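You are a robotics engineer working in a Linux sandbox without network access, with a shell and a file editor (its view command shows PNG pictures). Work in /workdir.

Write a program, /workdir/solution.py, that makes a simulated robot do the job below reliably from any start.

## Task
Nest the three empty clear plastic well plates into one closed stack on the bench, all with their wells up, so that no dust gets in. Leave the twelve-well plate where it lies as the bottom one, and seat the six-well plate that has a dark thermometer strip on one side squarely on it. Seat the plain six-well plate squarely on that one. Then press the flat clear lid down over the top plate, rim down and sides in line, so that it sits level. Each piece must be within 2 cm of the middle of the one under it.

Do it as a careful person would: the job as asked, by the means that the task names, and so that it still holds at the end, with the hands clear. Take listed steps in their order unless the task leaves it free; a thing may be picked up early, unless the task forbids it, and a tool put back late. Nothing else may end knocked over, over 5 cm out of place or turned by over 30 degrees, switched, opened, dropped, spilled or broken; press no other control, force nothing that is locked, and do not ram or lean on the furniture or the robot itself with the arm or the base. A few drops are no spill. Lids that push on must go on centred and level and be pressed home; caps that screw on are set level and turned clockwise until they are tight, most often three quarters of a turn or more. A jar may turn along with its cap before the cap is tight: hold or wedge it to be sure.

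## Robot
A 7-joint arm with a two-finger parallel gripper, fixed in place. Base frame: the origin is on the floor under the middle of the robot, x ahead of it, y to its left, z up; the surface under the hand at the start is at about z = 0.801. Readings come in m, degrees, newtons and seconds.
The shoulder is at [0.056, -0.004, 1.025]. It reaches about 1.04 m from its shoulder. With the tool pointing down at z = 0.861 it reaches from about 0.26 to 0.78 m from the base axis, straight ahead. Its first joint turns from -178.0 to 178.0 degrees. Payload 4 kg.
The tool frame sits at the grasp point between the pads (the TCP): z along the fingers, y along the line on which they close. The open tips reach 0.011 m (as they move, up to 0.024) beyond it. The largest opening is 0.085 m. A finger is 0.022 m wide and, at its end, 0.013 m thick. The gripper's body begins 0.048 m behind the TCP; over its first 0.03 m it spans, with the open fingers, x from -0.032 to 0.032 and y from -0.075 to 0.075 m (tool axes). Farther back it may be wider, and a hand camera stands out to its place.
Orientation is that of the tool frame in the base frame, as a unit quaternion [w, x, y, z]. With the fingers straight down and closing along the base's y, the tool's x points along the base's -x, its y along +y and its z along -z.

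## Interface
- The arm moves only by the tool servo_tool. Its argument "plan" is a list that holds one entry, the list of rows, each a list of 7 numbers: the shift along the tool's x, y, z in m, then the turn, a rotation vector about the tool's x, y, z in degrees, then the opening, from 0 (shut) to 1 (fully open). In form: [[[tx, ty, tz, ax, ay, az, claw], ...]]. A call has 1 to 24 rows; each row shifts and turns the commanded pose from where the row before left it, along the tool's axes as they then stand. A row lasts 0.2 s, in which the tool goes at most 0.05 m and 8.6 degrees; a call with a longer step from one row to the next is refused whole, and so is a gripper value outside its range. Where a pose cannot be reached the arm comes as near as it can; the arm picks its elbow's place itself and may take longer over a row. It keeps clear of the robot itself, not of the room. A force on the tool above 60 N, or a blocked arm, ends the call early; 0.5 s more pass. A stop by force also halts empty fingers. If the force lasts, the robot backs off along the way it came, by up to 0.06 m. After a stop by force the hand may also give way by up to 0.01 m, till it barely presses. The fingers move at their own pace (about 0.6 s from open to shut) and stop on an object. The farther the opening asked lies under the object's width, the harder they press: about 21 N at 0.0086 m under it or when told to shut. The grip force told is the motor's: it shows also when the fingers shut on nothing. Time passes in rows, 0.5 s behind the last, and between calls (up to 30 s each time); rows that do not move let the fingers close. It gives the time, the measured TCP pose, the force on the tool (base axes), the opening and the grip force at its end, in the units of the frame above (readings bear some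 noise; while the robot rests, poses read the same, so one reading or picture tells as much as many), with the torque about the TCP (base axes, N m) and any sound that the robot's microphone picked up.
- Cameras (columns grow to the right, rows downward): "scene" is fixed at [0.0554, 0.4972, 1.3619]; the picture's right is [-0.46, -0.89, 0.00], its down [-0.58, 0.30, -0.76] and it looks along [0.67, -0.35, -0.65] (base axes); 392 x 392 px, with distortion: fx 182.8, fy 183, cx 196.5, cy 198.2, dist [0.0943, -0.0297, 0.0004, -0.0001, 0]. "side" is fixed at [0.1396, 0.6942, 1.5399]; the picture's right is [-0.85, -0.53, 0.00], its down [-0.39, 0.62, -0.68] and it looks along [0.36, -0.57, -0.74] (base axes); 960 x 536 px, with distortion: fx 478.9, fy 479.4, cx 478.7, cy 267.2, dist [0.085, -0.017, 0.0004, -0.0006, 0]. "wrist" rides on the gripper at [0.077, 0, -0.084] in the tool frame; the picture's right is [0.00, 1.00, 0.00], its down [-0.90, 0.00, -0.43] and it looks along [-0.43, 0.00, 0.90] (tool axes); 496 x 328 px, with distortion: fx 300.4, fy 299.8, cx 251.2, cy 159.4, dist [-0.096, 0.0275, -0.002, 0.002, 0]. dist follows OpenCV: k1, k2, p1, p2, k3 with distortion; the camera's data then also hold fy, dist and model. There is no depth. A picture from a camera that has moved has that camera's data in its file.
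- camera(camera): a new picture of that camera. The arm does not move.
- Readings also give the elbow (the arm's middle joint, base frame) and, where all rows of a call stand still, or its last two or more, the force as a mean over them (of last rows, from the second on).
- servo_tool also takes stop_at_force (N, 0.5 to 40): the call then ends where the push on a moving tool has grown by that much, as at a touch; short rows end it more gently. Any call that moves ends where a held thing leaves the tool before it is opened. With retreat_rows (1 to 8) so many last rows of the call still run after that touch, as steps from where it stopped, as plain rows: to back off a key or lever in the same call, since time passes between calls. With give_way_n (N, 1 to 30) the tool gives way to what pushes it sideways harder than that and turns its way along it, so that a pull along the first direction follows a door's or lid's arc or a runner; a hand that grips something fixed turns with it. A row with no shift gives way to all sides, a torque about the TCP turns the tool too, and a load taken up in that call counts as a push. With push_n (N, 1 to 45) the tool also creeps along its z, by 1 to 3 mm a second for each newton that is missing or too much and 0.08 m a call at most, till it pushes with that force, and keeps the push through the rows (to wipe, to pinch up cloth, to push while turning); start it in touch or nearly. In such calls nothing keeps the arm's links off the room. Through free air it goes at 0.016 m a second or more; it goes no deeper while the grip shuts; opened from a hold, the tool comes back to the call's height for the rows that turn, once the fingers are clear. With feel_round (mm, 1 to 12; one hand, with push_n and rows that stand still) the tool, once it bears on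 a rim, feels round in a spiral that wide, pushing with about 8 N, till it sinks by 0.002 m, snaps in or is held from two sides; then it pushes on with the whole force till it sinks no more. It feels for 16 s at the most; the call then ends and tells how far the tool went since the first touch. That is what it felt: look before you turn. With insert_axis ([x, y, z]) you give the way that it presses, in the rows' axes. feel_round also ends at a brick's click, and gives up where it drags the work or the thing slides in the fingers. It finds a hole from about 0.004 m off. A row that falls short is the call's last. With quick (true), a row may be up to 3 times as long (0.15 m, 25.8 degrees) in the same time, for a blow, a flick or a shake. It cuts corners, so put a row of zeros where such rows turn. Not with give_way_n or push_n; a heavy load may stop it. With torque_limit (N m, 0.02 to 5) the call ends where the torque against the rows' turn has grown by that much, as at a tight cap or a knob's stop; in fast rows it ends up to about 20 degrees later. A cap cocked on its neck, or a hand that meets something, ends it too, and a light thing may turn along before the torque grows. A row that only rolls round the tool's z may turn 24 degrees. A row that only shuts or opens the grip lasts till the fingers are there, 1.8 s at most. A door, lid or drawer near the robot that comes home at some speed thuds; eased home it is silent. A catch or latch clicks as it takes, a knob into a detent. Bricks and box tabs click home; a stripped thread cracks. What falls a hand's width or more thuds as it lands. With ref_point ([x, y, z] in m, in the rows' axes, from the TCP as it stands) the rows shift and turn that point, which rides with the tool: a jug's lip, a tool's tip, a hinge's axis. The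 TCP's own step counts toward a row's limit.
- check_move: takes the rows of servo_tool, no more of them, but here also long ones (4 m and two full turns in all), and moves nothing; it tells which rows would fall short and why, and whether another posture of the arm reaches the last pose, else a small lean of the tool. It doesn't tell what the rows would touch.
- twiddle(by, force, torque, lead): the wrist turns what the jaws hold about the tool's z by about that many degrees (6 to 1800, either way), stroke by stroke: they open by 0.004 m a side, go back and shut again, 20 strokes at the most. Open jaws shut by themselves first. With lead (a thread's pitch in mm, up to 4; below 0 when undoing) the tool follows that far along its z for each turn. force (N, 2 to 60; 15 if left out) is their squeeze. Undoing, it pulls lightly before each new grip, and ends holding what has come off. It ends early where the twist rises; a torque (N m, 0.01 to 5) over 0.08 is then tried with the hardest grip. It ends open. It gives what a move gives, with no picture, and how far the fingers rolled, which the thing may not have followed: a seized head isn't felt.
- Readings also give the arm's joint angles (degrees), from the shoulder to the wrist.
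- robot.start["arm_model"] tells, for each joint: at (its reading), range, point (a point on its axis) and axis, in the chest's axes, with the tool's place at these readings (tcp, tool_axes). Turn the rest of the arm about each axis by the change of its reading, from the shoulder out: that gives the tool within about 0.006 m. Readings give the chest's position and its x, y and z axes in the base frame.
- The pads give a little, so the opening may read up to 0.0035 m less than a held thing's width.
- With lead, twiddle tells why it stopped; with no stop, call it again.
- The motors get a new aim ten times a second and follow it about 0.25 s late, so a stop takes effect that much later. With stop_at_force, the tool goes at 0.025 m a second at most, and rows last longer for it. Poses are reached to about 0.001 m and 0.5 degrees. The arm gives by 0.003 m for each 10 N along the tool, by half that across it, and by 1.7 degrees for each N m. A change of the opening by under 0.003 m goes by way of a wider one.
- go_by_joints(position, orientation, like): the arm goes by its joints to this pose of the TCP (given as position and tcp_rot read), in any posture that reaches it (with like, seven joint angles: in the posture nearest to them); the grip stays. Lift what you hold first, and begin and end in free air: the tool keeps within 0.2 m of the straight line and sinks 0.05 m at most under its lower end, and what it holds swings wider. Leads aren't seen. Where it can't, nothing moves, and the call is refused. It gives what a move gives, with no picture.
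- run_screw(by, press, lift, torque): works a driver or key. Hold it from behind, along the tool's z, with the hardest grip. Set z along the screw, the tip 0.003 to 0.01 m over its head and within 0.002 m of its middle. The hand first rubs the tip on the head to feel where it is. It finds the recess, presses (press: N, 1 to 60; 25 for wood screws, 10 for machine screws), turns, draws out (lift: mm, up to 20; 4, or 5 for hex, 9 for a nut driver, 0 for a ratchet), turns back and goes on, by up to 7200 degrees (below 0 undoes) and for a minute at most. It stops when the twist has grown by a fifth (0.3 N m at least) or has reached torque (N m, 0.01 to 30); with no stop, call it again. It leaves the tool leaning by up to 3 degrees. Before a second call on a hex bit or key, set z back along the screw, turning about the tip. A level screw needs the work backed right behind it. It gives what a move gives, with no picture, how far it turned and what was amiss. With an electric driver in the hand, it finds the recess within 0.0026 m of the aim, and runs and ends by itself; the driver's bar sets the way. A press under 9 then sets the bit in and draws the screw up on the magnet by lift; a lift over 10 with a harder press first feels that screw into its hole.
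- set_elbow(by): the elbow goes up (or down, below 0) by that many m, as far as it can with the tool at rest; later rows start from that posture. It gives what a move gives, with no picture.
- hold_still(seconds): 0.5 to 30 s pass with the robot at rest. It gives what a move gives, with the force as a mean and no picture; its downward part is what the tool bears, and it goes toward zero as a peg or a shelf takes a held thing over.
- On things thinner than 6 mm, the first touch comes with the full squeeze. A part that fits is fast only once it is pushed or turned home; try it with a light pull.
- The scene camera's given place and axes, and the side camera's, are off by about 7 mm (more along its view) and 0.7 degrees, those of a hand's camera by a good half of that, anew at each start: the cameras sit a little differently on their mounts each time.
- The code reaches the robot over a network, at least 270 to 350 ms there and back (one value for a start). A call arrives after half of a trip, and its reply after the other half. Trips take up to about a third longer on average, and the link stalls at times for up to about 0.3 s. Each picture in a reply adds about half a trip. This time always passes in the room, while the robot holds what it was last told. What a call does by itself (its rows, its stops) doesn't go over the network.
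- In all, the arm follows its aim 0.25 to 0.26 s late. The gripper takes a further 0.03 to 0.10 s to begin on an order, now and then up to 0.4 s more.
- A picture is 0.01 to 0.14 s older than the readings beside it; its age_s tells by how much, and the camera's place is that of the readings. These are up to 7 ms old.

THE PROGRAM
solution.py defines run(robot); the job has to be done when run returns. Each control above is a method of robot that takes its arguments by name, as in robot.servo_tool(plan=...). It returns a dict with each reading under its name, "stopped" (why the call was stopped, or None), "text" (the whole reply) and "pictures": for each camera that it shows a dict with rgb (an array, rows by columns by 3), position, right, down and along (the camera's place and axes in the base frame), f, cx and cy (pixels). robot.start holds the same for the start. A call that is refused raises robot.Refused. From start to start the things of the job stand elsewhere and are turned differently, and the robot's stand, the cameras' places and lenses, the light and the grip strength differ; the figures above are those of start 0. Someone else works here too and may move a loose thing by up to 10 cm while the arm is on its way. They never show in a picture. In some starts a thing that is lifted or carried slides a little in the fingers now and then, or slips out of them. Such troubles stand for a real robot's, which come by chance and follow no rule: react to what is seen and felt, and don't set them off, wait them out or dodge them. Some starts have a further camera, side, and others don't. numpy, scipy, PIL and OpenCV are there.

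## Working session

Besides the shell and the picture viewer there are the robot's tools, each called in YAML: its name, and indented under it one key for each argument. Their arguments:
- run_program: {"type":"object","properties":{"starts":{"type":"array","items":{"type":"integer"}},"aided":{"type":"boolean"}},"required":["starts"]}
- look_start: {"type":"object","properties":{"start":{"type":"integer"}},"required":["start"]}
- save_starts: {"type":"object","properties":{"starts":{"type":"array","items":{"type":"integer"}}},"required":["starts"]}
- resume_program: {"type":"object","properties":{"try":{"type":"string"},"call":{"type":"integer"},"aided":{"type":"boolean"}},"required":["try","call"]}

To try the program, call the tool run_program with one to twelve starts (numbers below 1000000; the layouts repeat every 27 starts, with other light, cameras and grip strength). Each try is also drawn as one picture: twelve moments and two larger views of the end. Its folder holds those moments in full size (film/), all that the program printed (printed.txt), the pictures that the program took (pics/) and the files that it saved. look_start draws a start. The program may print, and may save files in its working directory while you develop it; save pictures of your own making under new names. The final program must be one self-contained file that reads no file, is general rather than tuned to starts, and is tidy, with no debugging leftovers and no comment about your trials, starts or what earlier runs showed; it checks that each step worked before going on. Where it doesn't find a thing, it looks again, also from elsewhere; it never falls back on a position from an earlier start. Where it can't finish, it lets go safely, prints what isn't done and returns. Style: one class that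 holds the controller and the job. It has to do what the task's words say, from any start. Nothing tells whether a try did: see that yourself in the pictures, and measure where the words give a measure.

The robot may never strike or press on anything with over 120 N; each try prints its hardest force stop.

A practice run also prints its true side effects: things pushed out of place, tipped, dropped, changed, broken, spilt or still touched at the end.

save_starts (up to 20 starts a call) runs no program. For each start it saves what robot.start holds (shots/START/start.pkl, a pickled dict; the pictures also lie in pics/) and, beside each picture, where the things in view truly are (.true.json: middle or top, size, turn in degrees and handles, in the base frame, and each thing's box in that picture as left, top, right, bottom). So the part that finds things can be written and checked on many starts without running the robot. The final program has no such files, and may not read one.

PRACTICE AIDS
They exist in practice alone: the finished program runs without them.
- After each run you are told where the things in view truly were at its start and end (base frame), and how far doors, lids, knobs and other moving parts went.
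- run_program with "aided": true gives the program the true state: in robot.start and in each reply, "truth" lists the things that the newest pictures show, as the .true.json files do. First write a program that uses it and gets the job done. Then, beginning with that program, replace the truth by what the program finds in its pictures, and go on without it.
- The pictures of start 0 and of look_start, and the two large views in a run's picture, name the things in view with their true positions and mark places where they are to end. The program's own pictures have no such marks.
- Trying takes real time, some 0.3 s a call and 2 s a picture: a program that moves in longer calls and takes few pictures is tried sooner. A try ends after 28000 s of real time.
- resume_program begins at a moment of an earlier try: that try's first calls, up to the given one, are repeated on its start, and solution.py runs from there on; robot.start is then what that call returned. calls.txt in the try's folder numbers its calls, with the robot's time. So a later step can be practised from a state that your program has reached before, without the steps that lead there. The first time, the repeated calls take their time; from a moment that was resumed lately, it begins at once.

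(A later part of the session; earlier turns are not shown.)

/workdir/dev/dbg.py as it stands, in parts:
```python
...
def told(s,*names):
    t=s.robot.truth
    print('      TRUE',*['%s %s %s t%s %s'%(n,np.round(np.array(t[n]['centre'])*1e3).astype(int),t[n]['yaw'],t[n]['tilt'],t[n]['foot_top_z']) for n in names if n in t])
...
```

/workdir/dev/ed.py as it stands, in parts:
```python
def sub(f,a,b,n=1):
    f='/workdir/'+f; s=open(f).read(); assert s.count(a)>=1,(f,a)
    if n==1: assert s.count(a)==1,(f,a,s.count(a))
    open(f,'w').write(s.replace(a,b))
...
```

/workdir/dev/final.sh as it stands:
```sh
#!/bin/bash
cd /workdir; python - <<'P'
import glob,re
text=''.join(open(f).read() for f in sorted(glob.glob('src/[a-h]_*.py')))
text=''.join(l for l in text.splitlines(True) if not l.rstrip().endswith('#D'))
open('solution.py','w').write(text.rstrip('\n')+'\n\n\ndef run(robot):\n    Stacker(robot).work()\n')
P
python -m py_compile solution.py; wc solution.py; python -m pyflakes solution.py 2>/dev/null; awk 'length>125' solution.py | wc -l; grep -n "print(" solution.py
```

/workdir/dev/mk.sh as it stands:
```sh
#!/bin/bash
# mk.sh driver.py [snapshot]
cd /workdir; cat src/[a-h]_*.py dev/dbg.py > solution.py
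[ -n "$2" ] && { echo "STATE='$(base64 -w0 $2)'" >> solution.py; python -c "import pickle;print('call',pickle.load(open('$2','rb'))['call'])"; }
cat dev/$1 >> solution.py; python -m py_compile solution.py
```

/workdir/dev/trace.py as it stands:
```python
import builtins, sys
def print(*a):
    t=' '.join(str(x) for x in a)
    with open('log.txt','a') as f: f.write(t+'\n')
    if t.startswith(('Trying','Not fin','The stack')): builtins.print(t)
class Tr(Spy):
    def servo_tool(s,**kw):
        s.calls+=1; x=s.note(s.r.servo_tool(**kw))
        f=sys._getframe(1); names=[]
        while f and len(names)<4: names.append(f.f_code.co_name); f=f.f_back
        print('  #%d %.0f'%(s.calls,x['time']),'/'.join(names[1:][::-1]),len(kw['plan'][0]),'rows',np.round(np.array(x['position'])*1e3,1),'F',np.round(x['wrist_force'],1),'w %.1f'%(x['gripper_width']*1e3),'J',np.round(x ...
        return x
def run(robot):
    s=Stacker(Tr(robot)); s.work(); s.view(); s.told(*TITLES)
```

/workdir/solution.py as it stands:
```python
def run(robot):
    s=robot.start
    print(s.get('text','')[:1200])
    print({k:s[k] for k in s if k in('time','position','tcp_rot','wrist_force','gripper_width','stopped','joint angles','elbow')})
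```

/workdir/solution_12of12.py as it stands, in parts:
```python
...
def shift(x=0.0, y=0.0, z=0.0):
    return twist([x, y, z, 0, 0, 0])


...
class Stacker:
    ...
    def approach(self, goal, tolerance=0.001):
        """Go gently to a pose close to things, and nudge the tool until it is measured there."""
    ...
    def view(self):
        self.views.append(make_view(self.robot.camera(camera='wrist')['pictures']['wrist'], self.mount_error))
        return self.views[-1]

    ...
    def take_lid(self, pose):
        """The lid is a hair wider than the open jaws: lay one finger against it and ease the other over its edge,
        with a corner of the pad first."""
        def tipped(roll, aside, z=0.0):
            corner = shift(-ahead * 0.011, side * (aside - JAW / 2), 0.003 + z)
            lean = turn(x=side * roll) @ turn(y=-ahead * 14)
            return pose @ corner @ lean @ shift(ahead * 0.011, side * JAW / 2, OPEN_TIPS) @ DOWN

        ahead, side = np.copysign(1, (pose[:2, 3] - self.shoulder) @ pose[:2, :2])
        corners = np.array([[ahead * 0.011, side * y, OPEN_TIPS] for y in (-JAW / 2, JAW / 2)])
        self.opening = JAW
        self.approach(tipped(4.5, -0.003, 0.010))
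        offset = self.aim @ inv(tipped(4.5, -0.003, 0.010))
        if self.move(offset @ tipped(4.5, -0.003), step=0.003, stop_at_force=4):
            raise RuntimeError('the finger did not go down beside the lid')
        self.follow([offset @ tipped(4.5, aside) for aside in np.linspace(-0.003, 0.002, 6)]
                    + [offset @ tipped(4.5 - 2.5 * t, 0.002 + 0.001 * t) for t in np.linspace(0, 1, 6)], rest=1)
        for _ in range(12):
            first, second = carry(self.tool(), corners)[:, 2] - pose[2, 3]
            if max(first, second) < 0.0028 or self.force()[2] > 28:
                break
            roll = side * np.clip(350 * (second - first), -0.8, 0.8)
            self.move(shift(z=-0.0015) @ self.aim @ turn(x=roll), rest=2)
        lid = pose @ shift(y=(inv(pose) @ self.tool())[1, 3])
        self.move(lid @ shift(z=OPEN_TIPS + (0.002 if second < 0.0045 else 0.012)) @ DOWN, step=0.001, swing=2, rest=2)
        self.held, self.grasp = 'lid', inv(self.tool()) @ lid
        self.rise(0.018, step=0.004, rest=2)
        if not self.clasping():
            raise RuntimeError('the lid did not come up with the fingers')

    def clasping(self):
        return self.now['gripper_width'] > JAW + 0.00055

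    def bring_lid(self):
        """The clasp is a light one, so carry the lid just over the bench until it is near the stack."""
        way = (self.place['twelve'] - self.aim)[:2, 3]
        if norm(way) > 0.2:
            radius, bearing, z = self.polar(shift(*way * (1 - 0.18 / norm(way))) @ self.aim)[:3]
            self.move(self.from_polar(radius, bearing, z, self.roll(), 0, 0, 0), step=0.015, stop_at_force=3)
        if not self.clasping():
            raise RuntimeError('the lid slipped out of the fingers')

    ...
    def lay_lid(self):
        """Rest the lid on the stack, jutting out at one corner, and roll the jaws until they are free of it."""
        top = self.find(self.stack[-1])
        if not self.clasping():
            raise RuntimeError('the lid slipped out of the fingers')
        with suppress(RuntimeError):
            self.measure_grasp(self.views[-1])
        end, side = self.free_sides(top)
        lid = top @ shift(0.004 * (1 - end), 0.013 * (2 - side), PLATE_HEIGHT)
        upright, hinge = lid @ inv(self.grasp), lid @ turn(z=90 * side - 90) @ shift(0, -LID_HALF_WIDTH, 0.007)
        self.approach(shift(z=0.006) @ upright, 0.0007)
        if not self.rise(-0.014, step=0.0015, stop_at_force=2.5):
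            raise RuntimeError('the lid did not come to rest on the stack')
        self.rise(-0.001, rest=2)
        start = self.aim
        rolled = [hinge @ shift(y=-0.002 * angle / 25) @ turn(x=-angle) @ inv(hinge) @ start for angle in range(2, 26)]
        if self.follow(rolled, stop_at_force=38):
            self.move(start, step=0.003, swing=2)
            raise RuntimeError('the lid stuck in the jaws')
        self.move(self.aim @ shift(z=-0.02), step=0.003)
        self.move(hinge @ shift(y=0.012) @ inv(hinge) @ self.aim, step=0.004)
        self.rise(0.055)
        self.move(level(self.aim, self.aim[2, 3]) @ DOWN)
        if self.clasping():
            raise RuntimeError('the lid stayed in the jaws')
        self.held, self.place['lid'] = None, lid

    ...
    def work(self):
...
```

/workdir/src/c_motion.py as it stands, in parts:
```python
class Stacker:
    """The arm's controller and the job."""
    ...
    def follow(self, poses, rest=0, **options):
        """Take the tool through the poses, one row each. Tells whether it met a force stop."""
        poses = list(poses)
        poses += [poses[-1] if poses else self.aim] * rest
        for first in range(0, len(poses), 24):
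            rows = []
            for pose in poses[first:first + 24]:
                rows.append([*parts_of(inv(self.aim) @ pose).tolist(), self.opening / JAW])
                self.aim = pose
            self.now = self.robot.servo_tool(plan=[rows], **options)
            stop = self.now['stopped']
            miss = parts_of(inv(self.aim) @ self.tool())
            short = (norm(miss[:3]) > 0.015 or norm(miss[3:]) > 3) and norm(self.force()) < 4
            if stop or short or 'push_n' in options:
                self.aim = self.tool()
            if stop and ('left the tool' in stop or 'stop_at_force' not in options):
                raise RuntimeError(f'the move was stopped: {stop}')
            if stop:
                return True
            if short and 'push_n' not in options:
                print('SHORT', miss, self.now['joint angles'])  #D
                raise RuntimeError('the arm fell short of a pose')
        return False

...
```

```bash
cd /workdir; cp -r src src_bak9; cat dev/ed.py; sed -n 30,60p src/c_motion.py
python - <<'P'
exec(open('dev/ed.py').read())
sub(M,"""                raise RuntimeError(f'the move was stopped: {stop}')
""","""                raise RuntimeError(f'the move was stopped: {stop}')
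            if self.held and self.now['gripper_width'] < 0.005:
                raise RuntimeError(f'the {TITLES[self.held]} is no longer in the fingers')
""")
P
cat dev/trace.py > dev/drop.py; cat >> dev/drop.py <<'P'
class Dropper(Stacker):
    dropped=()
    def measure_grasp(self, view):
        Stacker.measure_grasp(self, view)
        if sys._getframe(1).f_code.co_name=='seat_plate' and self.held not in self.dropped:
            self.dropped+=(self.held,)
            self.robot.servo_tool(plan=[[[0,0,0,0,0,0,0.3]]*3]); self.robot.servo_tool(plan=[[[0,0,0,0,0,0,0]]*3])
            print('FORCED DROP')
def run(robot):
    s=Dropper(Tr(robot)); s.work(); s.view(); s.told(*TITLES)
P
dev/mk.sh drop.py
```

```text
def sub(f,a,b,n=1):
    f='/workdir/'+f; s=open(f).read(); assert s.count(a)>=1,(f,a)
    if n==1: assert s.count(a)==1,(f,a,s.count(a))
    open(f,'w').write(s.replace(a,b))
def between(f,a,b,new):
    f='/workdir/'+f; s=open(f).read(); i=s.index(a); j=s.index(b,i+len(a)) if b else len(s); open(f,'w').write(s[:i]+new+s[j:])
G,V,M,F,P,L,J=['src/'+n+'.py' for n in 'a_geometry b_vision c_motion d_find e_plates f_lid g_job'.split()]
        return np.array(self.now.get('mean force', self.now['wrist_force']))

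    def follow(self, poses, rest=0, **options):
        """Take the tool through the poses, one row each. Tells whether it met a force stop."""
        poses = list(poses)
        poses += [poses[-1] if poses else self.aim] * rest
        for first in range(0, len(poses), 24):
            rows = []
            for pose in poses[first:first + 24]:
                rows.append([*parts_of(inv(self.aim) @ pose).tolist(), self.opening / JAW])
                self.aim = pose
            self.now = self.robot.servo_tool(plan=[rows], **options)
            stop = self.now['stopped']
            miss = parts_of(inv(self.aim) @ self.tool())
            short = (norm(miss[:3]) > 0.015 or norm(miss[3:]) > 3) and norm(self.force()) < 4
            if stop or short or 'push_n' in options:
                self.aim = self.tool()
            if stop and ('left the tool' in stop or 'stop_at_force' not in options):
                raise RuntimeError(f'the move was stopped: {stop}')
            if stop:
                return True
            if short and 'push_n' not in options:
                print('SHORT', miss, self.now['joint angles'])  #D
                raise RuntimeError('the arm fell short of a pose')
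        return False

    def move(self, goal, step=0.04, swing=8.0, rest=0, **options):
        """Go straight to the goal, by at most step and swing (degrees) in a row."""
        way = parts_of(inv(self.aim) @ goal)
        count = int(max(norm(way[:3]) / step, norm(way[3:]) / swing)) + 1
        way[3:] = np.radians(way[3:])
```

run_program:
  starts: [4008,4001,4002,4003]
  aided: true

```text
start 4008: the program ran to its end; ended at 375 s after 185 calls; force stops 0; side effects: none; picture: runs/069_start4008/film.png
truly, at the start (base frame, m): six-well plate with thermometer strip middle [0.295, 0.455, 0.81], turned 36.0 degrees; twelve-well plate middle [0.319, 0.161, 0.81], turned -119.0 degrees; six-well plate middle [0.589, 0.13, 0.81], turned -35.0 degrees; well plate lid middle [0.476, -0.008, 0.805], turned 28.0 degrees; labeller power switch middle [0.586, 0.231, 0.839], turned to 60.0 degrees (shut 0.0, open 60.0); read button middle [0.873, -0.12, 0.814], slid to -0.0 (shut 0.0, open 0.004); reset button middle [0.56, 0.258, 0.834], slid to -0.0 (shut 0.0, open 0.004); feed button middle [0.533, 0.284, 0.834], slid to -0.0 (shut 0.0, open 0.004)
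truly, at the end (base frame, m): six-well plate with thermometer strip middle [0.313, 0.159, 0.828], turned 61.0 degrees; twelve-well plate middle [0.313, 0.159, 0.81], turned -119.0 degrees; six-well plate middle [0.313, 0.159, 0.846], turned -119.0 degrees; well plate lid middle [0.312, 0.159, 0.854], turned 61.0 degrees; apply button middle [0.507, 0.311, 0.834], slid to -0.0 (shut 0.0, open 0.004); feed button middle [0.533, 0.284, 0.834], slid to -0.0 (shut 0.0, open 0.004); reset button middle [0.56, 0.258, 0.834], slid to -0.0 (shut 0.0, open 0.004); labeller power switch middle [0.586, 0.231, 0.839], turned to 60.0 degrees (shut 0.0, open 60.0); printer cover middle [0.608, 0.485, 1.012], turned to -0.0 degrees (shut 0.0, open 165.0); print head lever middle [0.465, 0.595, 0.994], turned to -0.0 degrees (shut 0.0, open 85.0); liner rewind knob middle [0.639, 0.528, 0.916], turned to 0.0 degrees (shut 0.0, open 360.0); ribbon supply knob middle [0.605, 0.562, 1.054], turned to 0.0 degrees (shut 0.0, open 360.0); label reel middle [0.694, 0.494, 1.012], turned -45.0 degrees; ribbon take-up knob middle [0.538, 0.626, 1.053], turned to 0.0 degrees (shut 0.0, open 360.0); print head middle [0.525, 0.643, 0.961], slid to -0.0 (shut 0.0, open 0.01)
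truly, parts that move: labeller power switch turns from 0 (shut) to 60 (open) degrees: 60 at the start, 60 to 60 on the way, 60 at the end; read button slides from 0 (shut) to 4 (open) mm: -0 at the start, -0 to -0 on the way, -0 at the end; reset button slides from 0 (shut) to 4 (open) mm: -0 at the start, -0 to -0 on the way, -0 at the end; feed button slides from 0 (shut) to 4 (open) mm: -0 at the start, -0 to -0 on the way, -0 at the end; apply button slides from 0 (shut) to 4 (open) mm: -0 at the start, -0 to -0 on the way, -0 at the end; print head lever turns from 0 (shut) to 85 (open) degrees: -0 at the start, -0 to -0 on the way, -0 at the end; printer cover turns from 0 (shut) to 165 (open) degrees: -0 at the start, -0 to -0 on the way, -0 at the end; ribbon take-up knob turns from 0 (shut) to 360 (open) degrees: 0 at the start, 0 to 0 on the way, 0 at the end
Trying again: the six-well plate with the strip is no longer in the fingers.
Trying again: the plain six-well plate is no longer in the fingers.
The stack is closed.

start 4001: the program ran to its end; ended at 393 s after 192 calls; force stops 0; side effects: none; picture: runs/069_start4001/film.png
truly, at the start (base frame, m): six-well plate with thermometer strip middle [0.373, 0.419, 0.81], turned 61.0 degrees; twelve-well plate middle [0.429, -0.004, 0.81], turned 115.0 degrees; six-well plate middle [0.632, 0.083, 0.81], turned 73.0 degrees; well plate lid middle [0.652, -0.157, 0.805], turned 111.0 degrees; labeller power switch middle [0.586, 0.231, 0.839], turned to 60.0 degrees (shut 0.0, open 60.0); read button middle [0.873, -0.12, 0.814], slid to -0.0 (shut 0.0, open 0.004); reset button middle [0.56, 0.257, 0.834], slid to -0.0 (shut 0.0, open 0.004); feed button middle [0.534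, 0.284, 0.834], slid to -0.0 (shut 0.0, open 0.004)
truly, at the end (base frame, m): six-well plate with thermometer strip middle [0.424, -0.001, 0.828], turned -65.0 degrees; twelve-well plate middle [0.424, -0.002, 0.81], turned 115.0 degrees; six-well plate middle [0.424, -0.001, 0.846], turned 115.0 degrees; well plate lid middle [0.423, -0.001, 0.854], turned 115.0 degrees; labeller power switch middle [0.586, 0.231, 0.839], turned to 60.0 degrees (shut 0.0, open 60.0); reset button middle [0.56, 0.257, 0.834], slid to -0.0 (shut 0.0, open 0.004); feed button middle [0.534, 0.284, 0.834], slid to -0.0 (shut 0.0, open 0.004); apply button middle [0.507, 0.31, 0.834], slid to -0.0 (shut 0.0, open 0.004)
truly, parts that move: labeller power switch turns from 0 (shut) to 60 (open) degrees: 60 at the start, 60 to 60 on the way, 60 at the end; read button slides from 0 (shut) to 4 (open) mm: -0 at the start, -0 to -0 on the way, -0 at the end; reset button slides from 0 (shut) to 4 (open) mm: -0 at the start, -0 to -0 on the way, -0 at the end; feed button slides from 0 (shut) to 4 (open) mm: -0 at the start, -0 to -0 on the way, -0 at the end; apply button slides from 0 (shut) to 4 (open) mm: -0 at the start, -0 to -0 on the way, -0 at the end; print head lever turns from 0 (shut) to 85 (open) degrees: -0 at the start, -0 to -0 on the way, -0 at the end; printer cover turns from 0 (shut) to 165 (open) degrees: -0 at the start, -0 to -0 on the way, -0 at the end; ribbon take-up knob turns from 0 (shut) to 360 (open) degrees: 0 at the start, 0 to 0 on the way, 0 at the end
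Trying again: the six-well plate with the strip is no longer in the fingers.
Trying again: the plain six-well plate is no longer in the fingers.
The stack is closed.

start 4002: the program ran to its end; ended at 388 s after 182 calls; force stops 0; side effects: none; picture: runs/069_start4002/film.png
truly, at the start (base frame, m): six-well plate with thermometer strip middle [0.563, 0.458, 0.81], turned -119.0 degrees; twelve-well plate middle [0.57, 0.123, 0.81], turned 133.0 degrees; six-well plate middle [0.722, 0.164, 0.81], turned -115.0 degrees; well plate lid middle [0.745, -0.083, 0.805], turned -37.0 degrees
truly, at the end (base frame, m): six-well plate with thermometer strip middle [0.579, 0.126, 0.828], turned -47.0 degrees; twelve-well plate middle [0.579, 0.126, 0.81], turned 133.0 degrees; six-well plate middle [0.579, 0.126, 0.846], turned -47.0 degrees; well plate lid middle [0.58, 0.125, 0.854], turned -47.0 degrees; labeller power switch middle [0.692, 0.267, 0.839], turned to 60.0 degrees (shut 0.0, open 60.0); reset button middle [0.666, 0.293, 0.834], slid to -0.0 (shut 0.0, open 0.004); feed button middle [0.639, 0.32, 0.834], slid to -0.0 (shut 0.0, open 0.004); apply button middle [0.613, 0.346, 0.834], slid to -0.0 (shut 0.0, open 0.004)
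truly, parts that move: apply button slides from 0 (shut) to 4 (open) mm: -0 at the start, -0 to -0 on the way, -0 at the end; feed button slides from 0 (shut) to 4 (open) mm: -0 at the start, -0 to -0 on the way, -0 at the end; reset button slides from 0 (shut) to 4 (open) mm: -0 at the start, -0 to -0 on the way, -0 at the end; print head lever turns from 0 (shut) to 85 (open) degrees: -0 at the start, -0 to -0 on the way, -0 at the end; labeller power switch turns from 0 (shut) to 60 (open) degrees: 60 at the start, 60 to 60 on the way, 60 at the end; printer cover turns from 0 (shut) to 165 (open) degrees: -0 at the start, -0 to -0 on the way, -0 at the end; liner rewind knob turns from 0 (shut) to 360 (open) degrees: 0 at the start, 0 to 0 on the way, 0 at the end; read button slides from 0 (shut) to 4 (open) mm: -0 at the start, -0 to -0 on the way, -0 at the end
Trying again: the six-well plate with the strip is no longer in the fingers.
Trying again: the plain six-well plate is no longer in the fingers.
The stack is closed.

start 4003: the program ran to its end; ended at 397 s after 186 calls; force stops 0; side effects: none; picture: runs/069_start4003/film.png
truly, at the start (base frame, m): six-well plate with thermometer strip middle [0.482, 0.474, 0.81], turned 92.0 degrees; twelve-well plate middle [0.346, 0.287, 0.81], turned 6.0 degrees; six-well plate middle [0.721, 0.153, 0.81], turned 28.0 degrees; well plate lid middle [0.53, 0.113, 0.805], turned -64.0 degrees; labeller power switch middle [0.692, 0.267, 0.839], turned to 60.0 degrees (shut 0.0, open 60.0); reset button middle [0.666, 0.293, 0.834], slid to -0.0 (shut 0.0, open 0.004); feed button middle [0.639, 0.32, 0.834], slid to -0.0 (shut 0.0, open 0.004); apply button middle [0.613, 0.346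, 0.834], slid to -0.0 (shut 0.0, open 0.004)
truly, at the end (base frame, m): six-well plate with thermometer strip middle [0.347, 0.278, 0.828], turned -176.0 degrees; twelve-well plate middle [0.347, 0.278, 0.81], turned 4.0 degrees; six-well plate middle [0.347, 0.278, 0.846], turned -176.0 degrees; well plate lid middle [0.346, 0.277, 0.854], turned 4.0 degrees; apply button middle [0.613, 0.346, 0.834], slid to -0.0 (shut 0.0, open 0.004); feed button middle [0.639, 0.32, 0.834], slid to -0.0 (shut 0.0, open 0.004); reset button middle [0.666, 0.293, 0.834], slid to -0.0 (shut 0.0, open 0.004); labeller power switch middle [0.692, 0.267, 0.839], turned to 60.0 degrees (shut 0.0, open 60.0); print head lever middle [0.571, 0.631, 0.994], turned to -0.0 degrees (shut 0.0, open 85.0); printer cover middle [0.714, 0.521, 1.012], turned to -0.0 degrees (shut 0.0, open 165.0); ribbon supply knob middle [0.711, 0.597, 1.054], turned to 0.0 degrees (shut 0.0, open 360.0); ribbon take-up knob middle [0.644, 0.661, 1.053], turned to 0.0 degrees (shut 0.0, open 360.0); print head middle [0.632, 0.678, 0.961], slid to -0.0 (shut 0.0, open 0.01)
truly, parts that move: labeller power switch turns from 0 (shut) to 60 (open) degrees: 60 at the start, 60 to 60 on the way, 60 at the end; reset button slides from 0 (shut) to 4 (open) mm: -0 at the start, -0 to -0 on the way, -0 at the end; feed button slides from 0 (shut) to 4 (open) mm: -0 at the start, -0 to -0 on the way, -0 at the end; apply button slides from 0 (shut) to 4 (open) mm: -0 at the start, -0 to -0 on the way, -0 at the end; print head lever turns from 0 (shut) to 85 (open) degrees: -0 at the start, -0 to -0 on the way, -0 at the end; printer cover turns from 0 (shut) to 165 (open) degrees: -0 at the start, -0 to -0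 on the way, -0 at the end; print head slides from 0 (shut) to 10 (open) mm: -0 at the start, -0 to -0 on the way, -0 at the end; liner rewind knob turns from 0 (shut) to 360 (open) degrees: 0 at the start, 0 to 0 on the way, 0 at the end
Trying again: the six-well plate with the strip is no longer in the fingers.
Trying again: the plain six-well plate is no longer in the fingers.
The stack is closed.
```

```bash
cd /workdir; python - <<'P'
exec(open('dev/ed.py').read())
sub(L,"""        if not self.clasping():
            raise RuntimeError('the lid slipped out of the fingers')
""","""        self.check_clasp()
""",2)
sub(L,"""    def bring_lid(self):
""","""    def check_clasp(self):
        if not self.clasping():
            raise RuntimeError('the lid slipped out of the fingers')

    def bring_lid(self):
""")
sub(L,"""        self.approach(shift(z=0.006) @ upright, 0.0007)
""","""        self.approach(shift(z=0.006) @ upright, 0.0007)
        self.check_clasp()
""")
P
dev/final.sh; diff solution_12of12.py solution.py
```

```text
 1112  7021 56765 solution.py
0
1089:                print(f'Trying again: {trouble}.')
1102:            print('The stack is closed.')
1105:            print(f'Not finished, since {trouble}. Not on the stack: {missing}.')
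502a503,504
>             if self.held and self.now['gripper_width'] < 0.005:
>                 raise RuntimeError(f'the {TITLES[self.held]} is no longer in the fingers')
955a958,961
>     def check_clasp(self):
>         if not self.clasping():
>             raise RuntimeError('the lid slipped out of the fingers')
> 
962,963c968
<         if not self.clasping():
<             raise RuntimeError('the lid slipped out of the fingers')
---
>         self.check_clasp()
973,974c978
<         if not self.clasping():
<             raise RuntimeError('the lid slipped out of the fingers')
---
>         self.check_clasp()
980a985
>         self.check_clasp()
```

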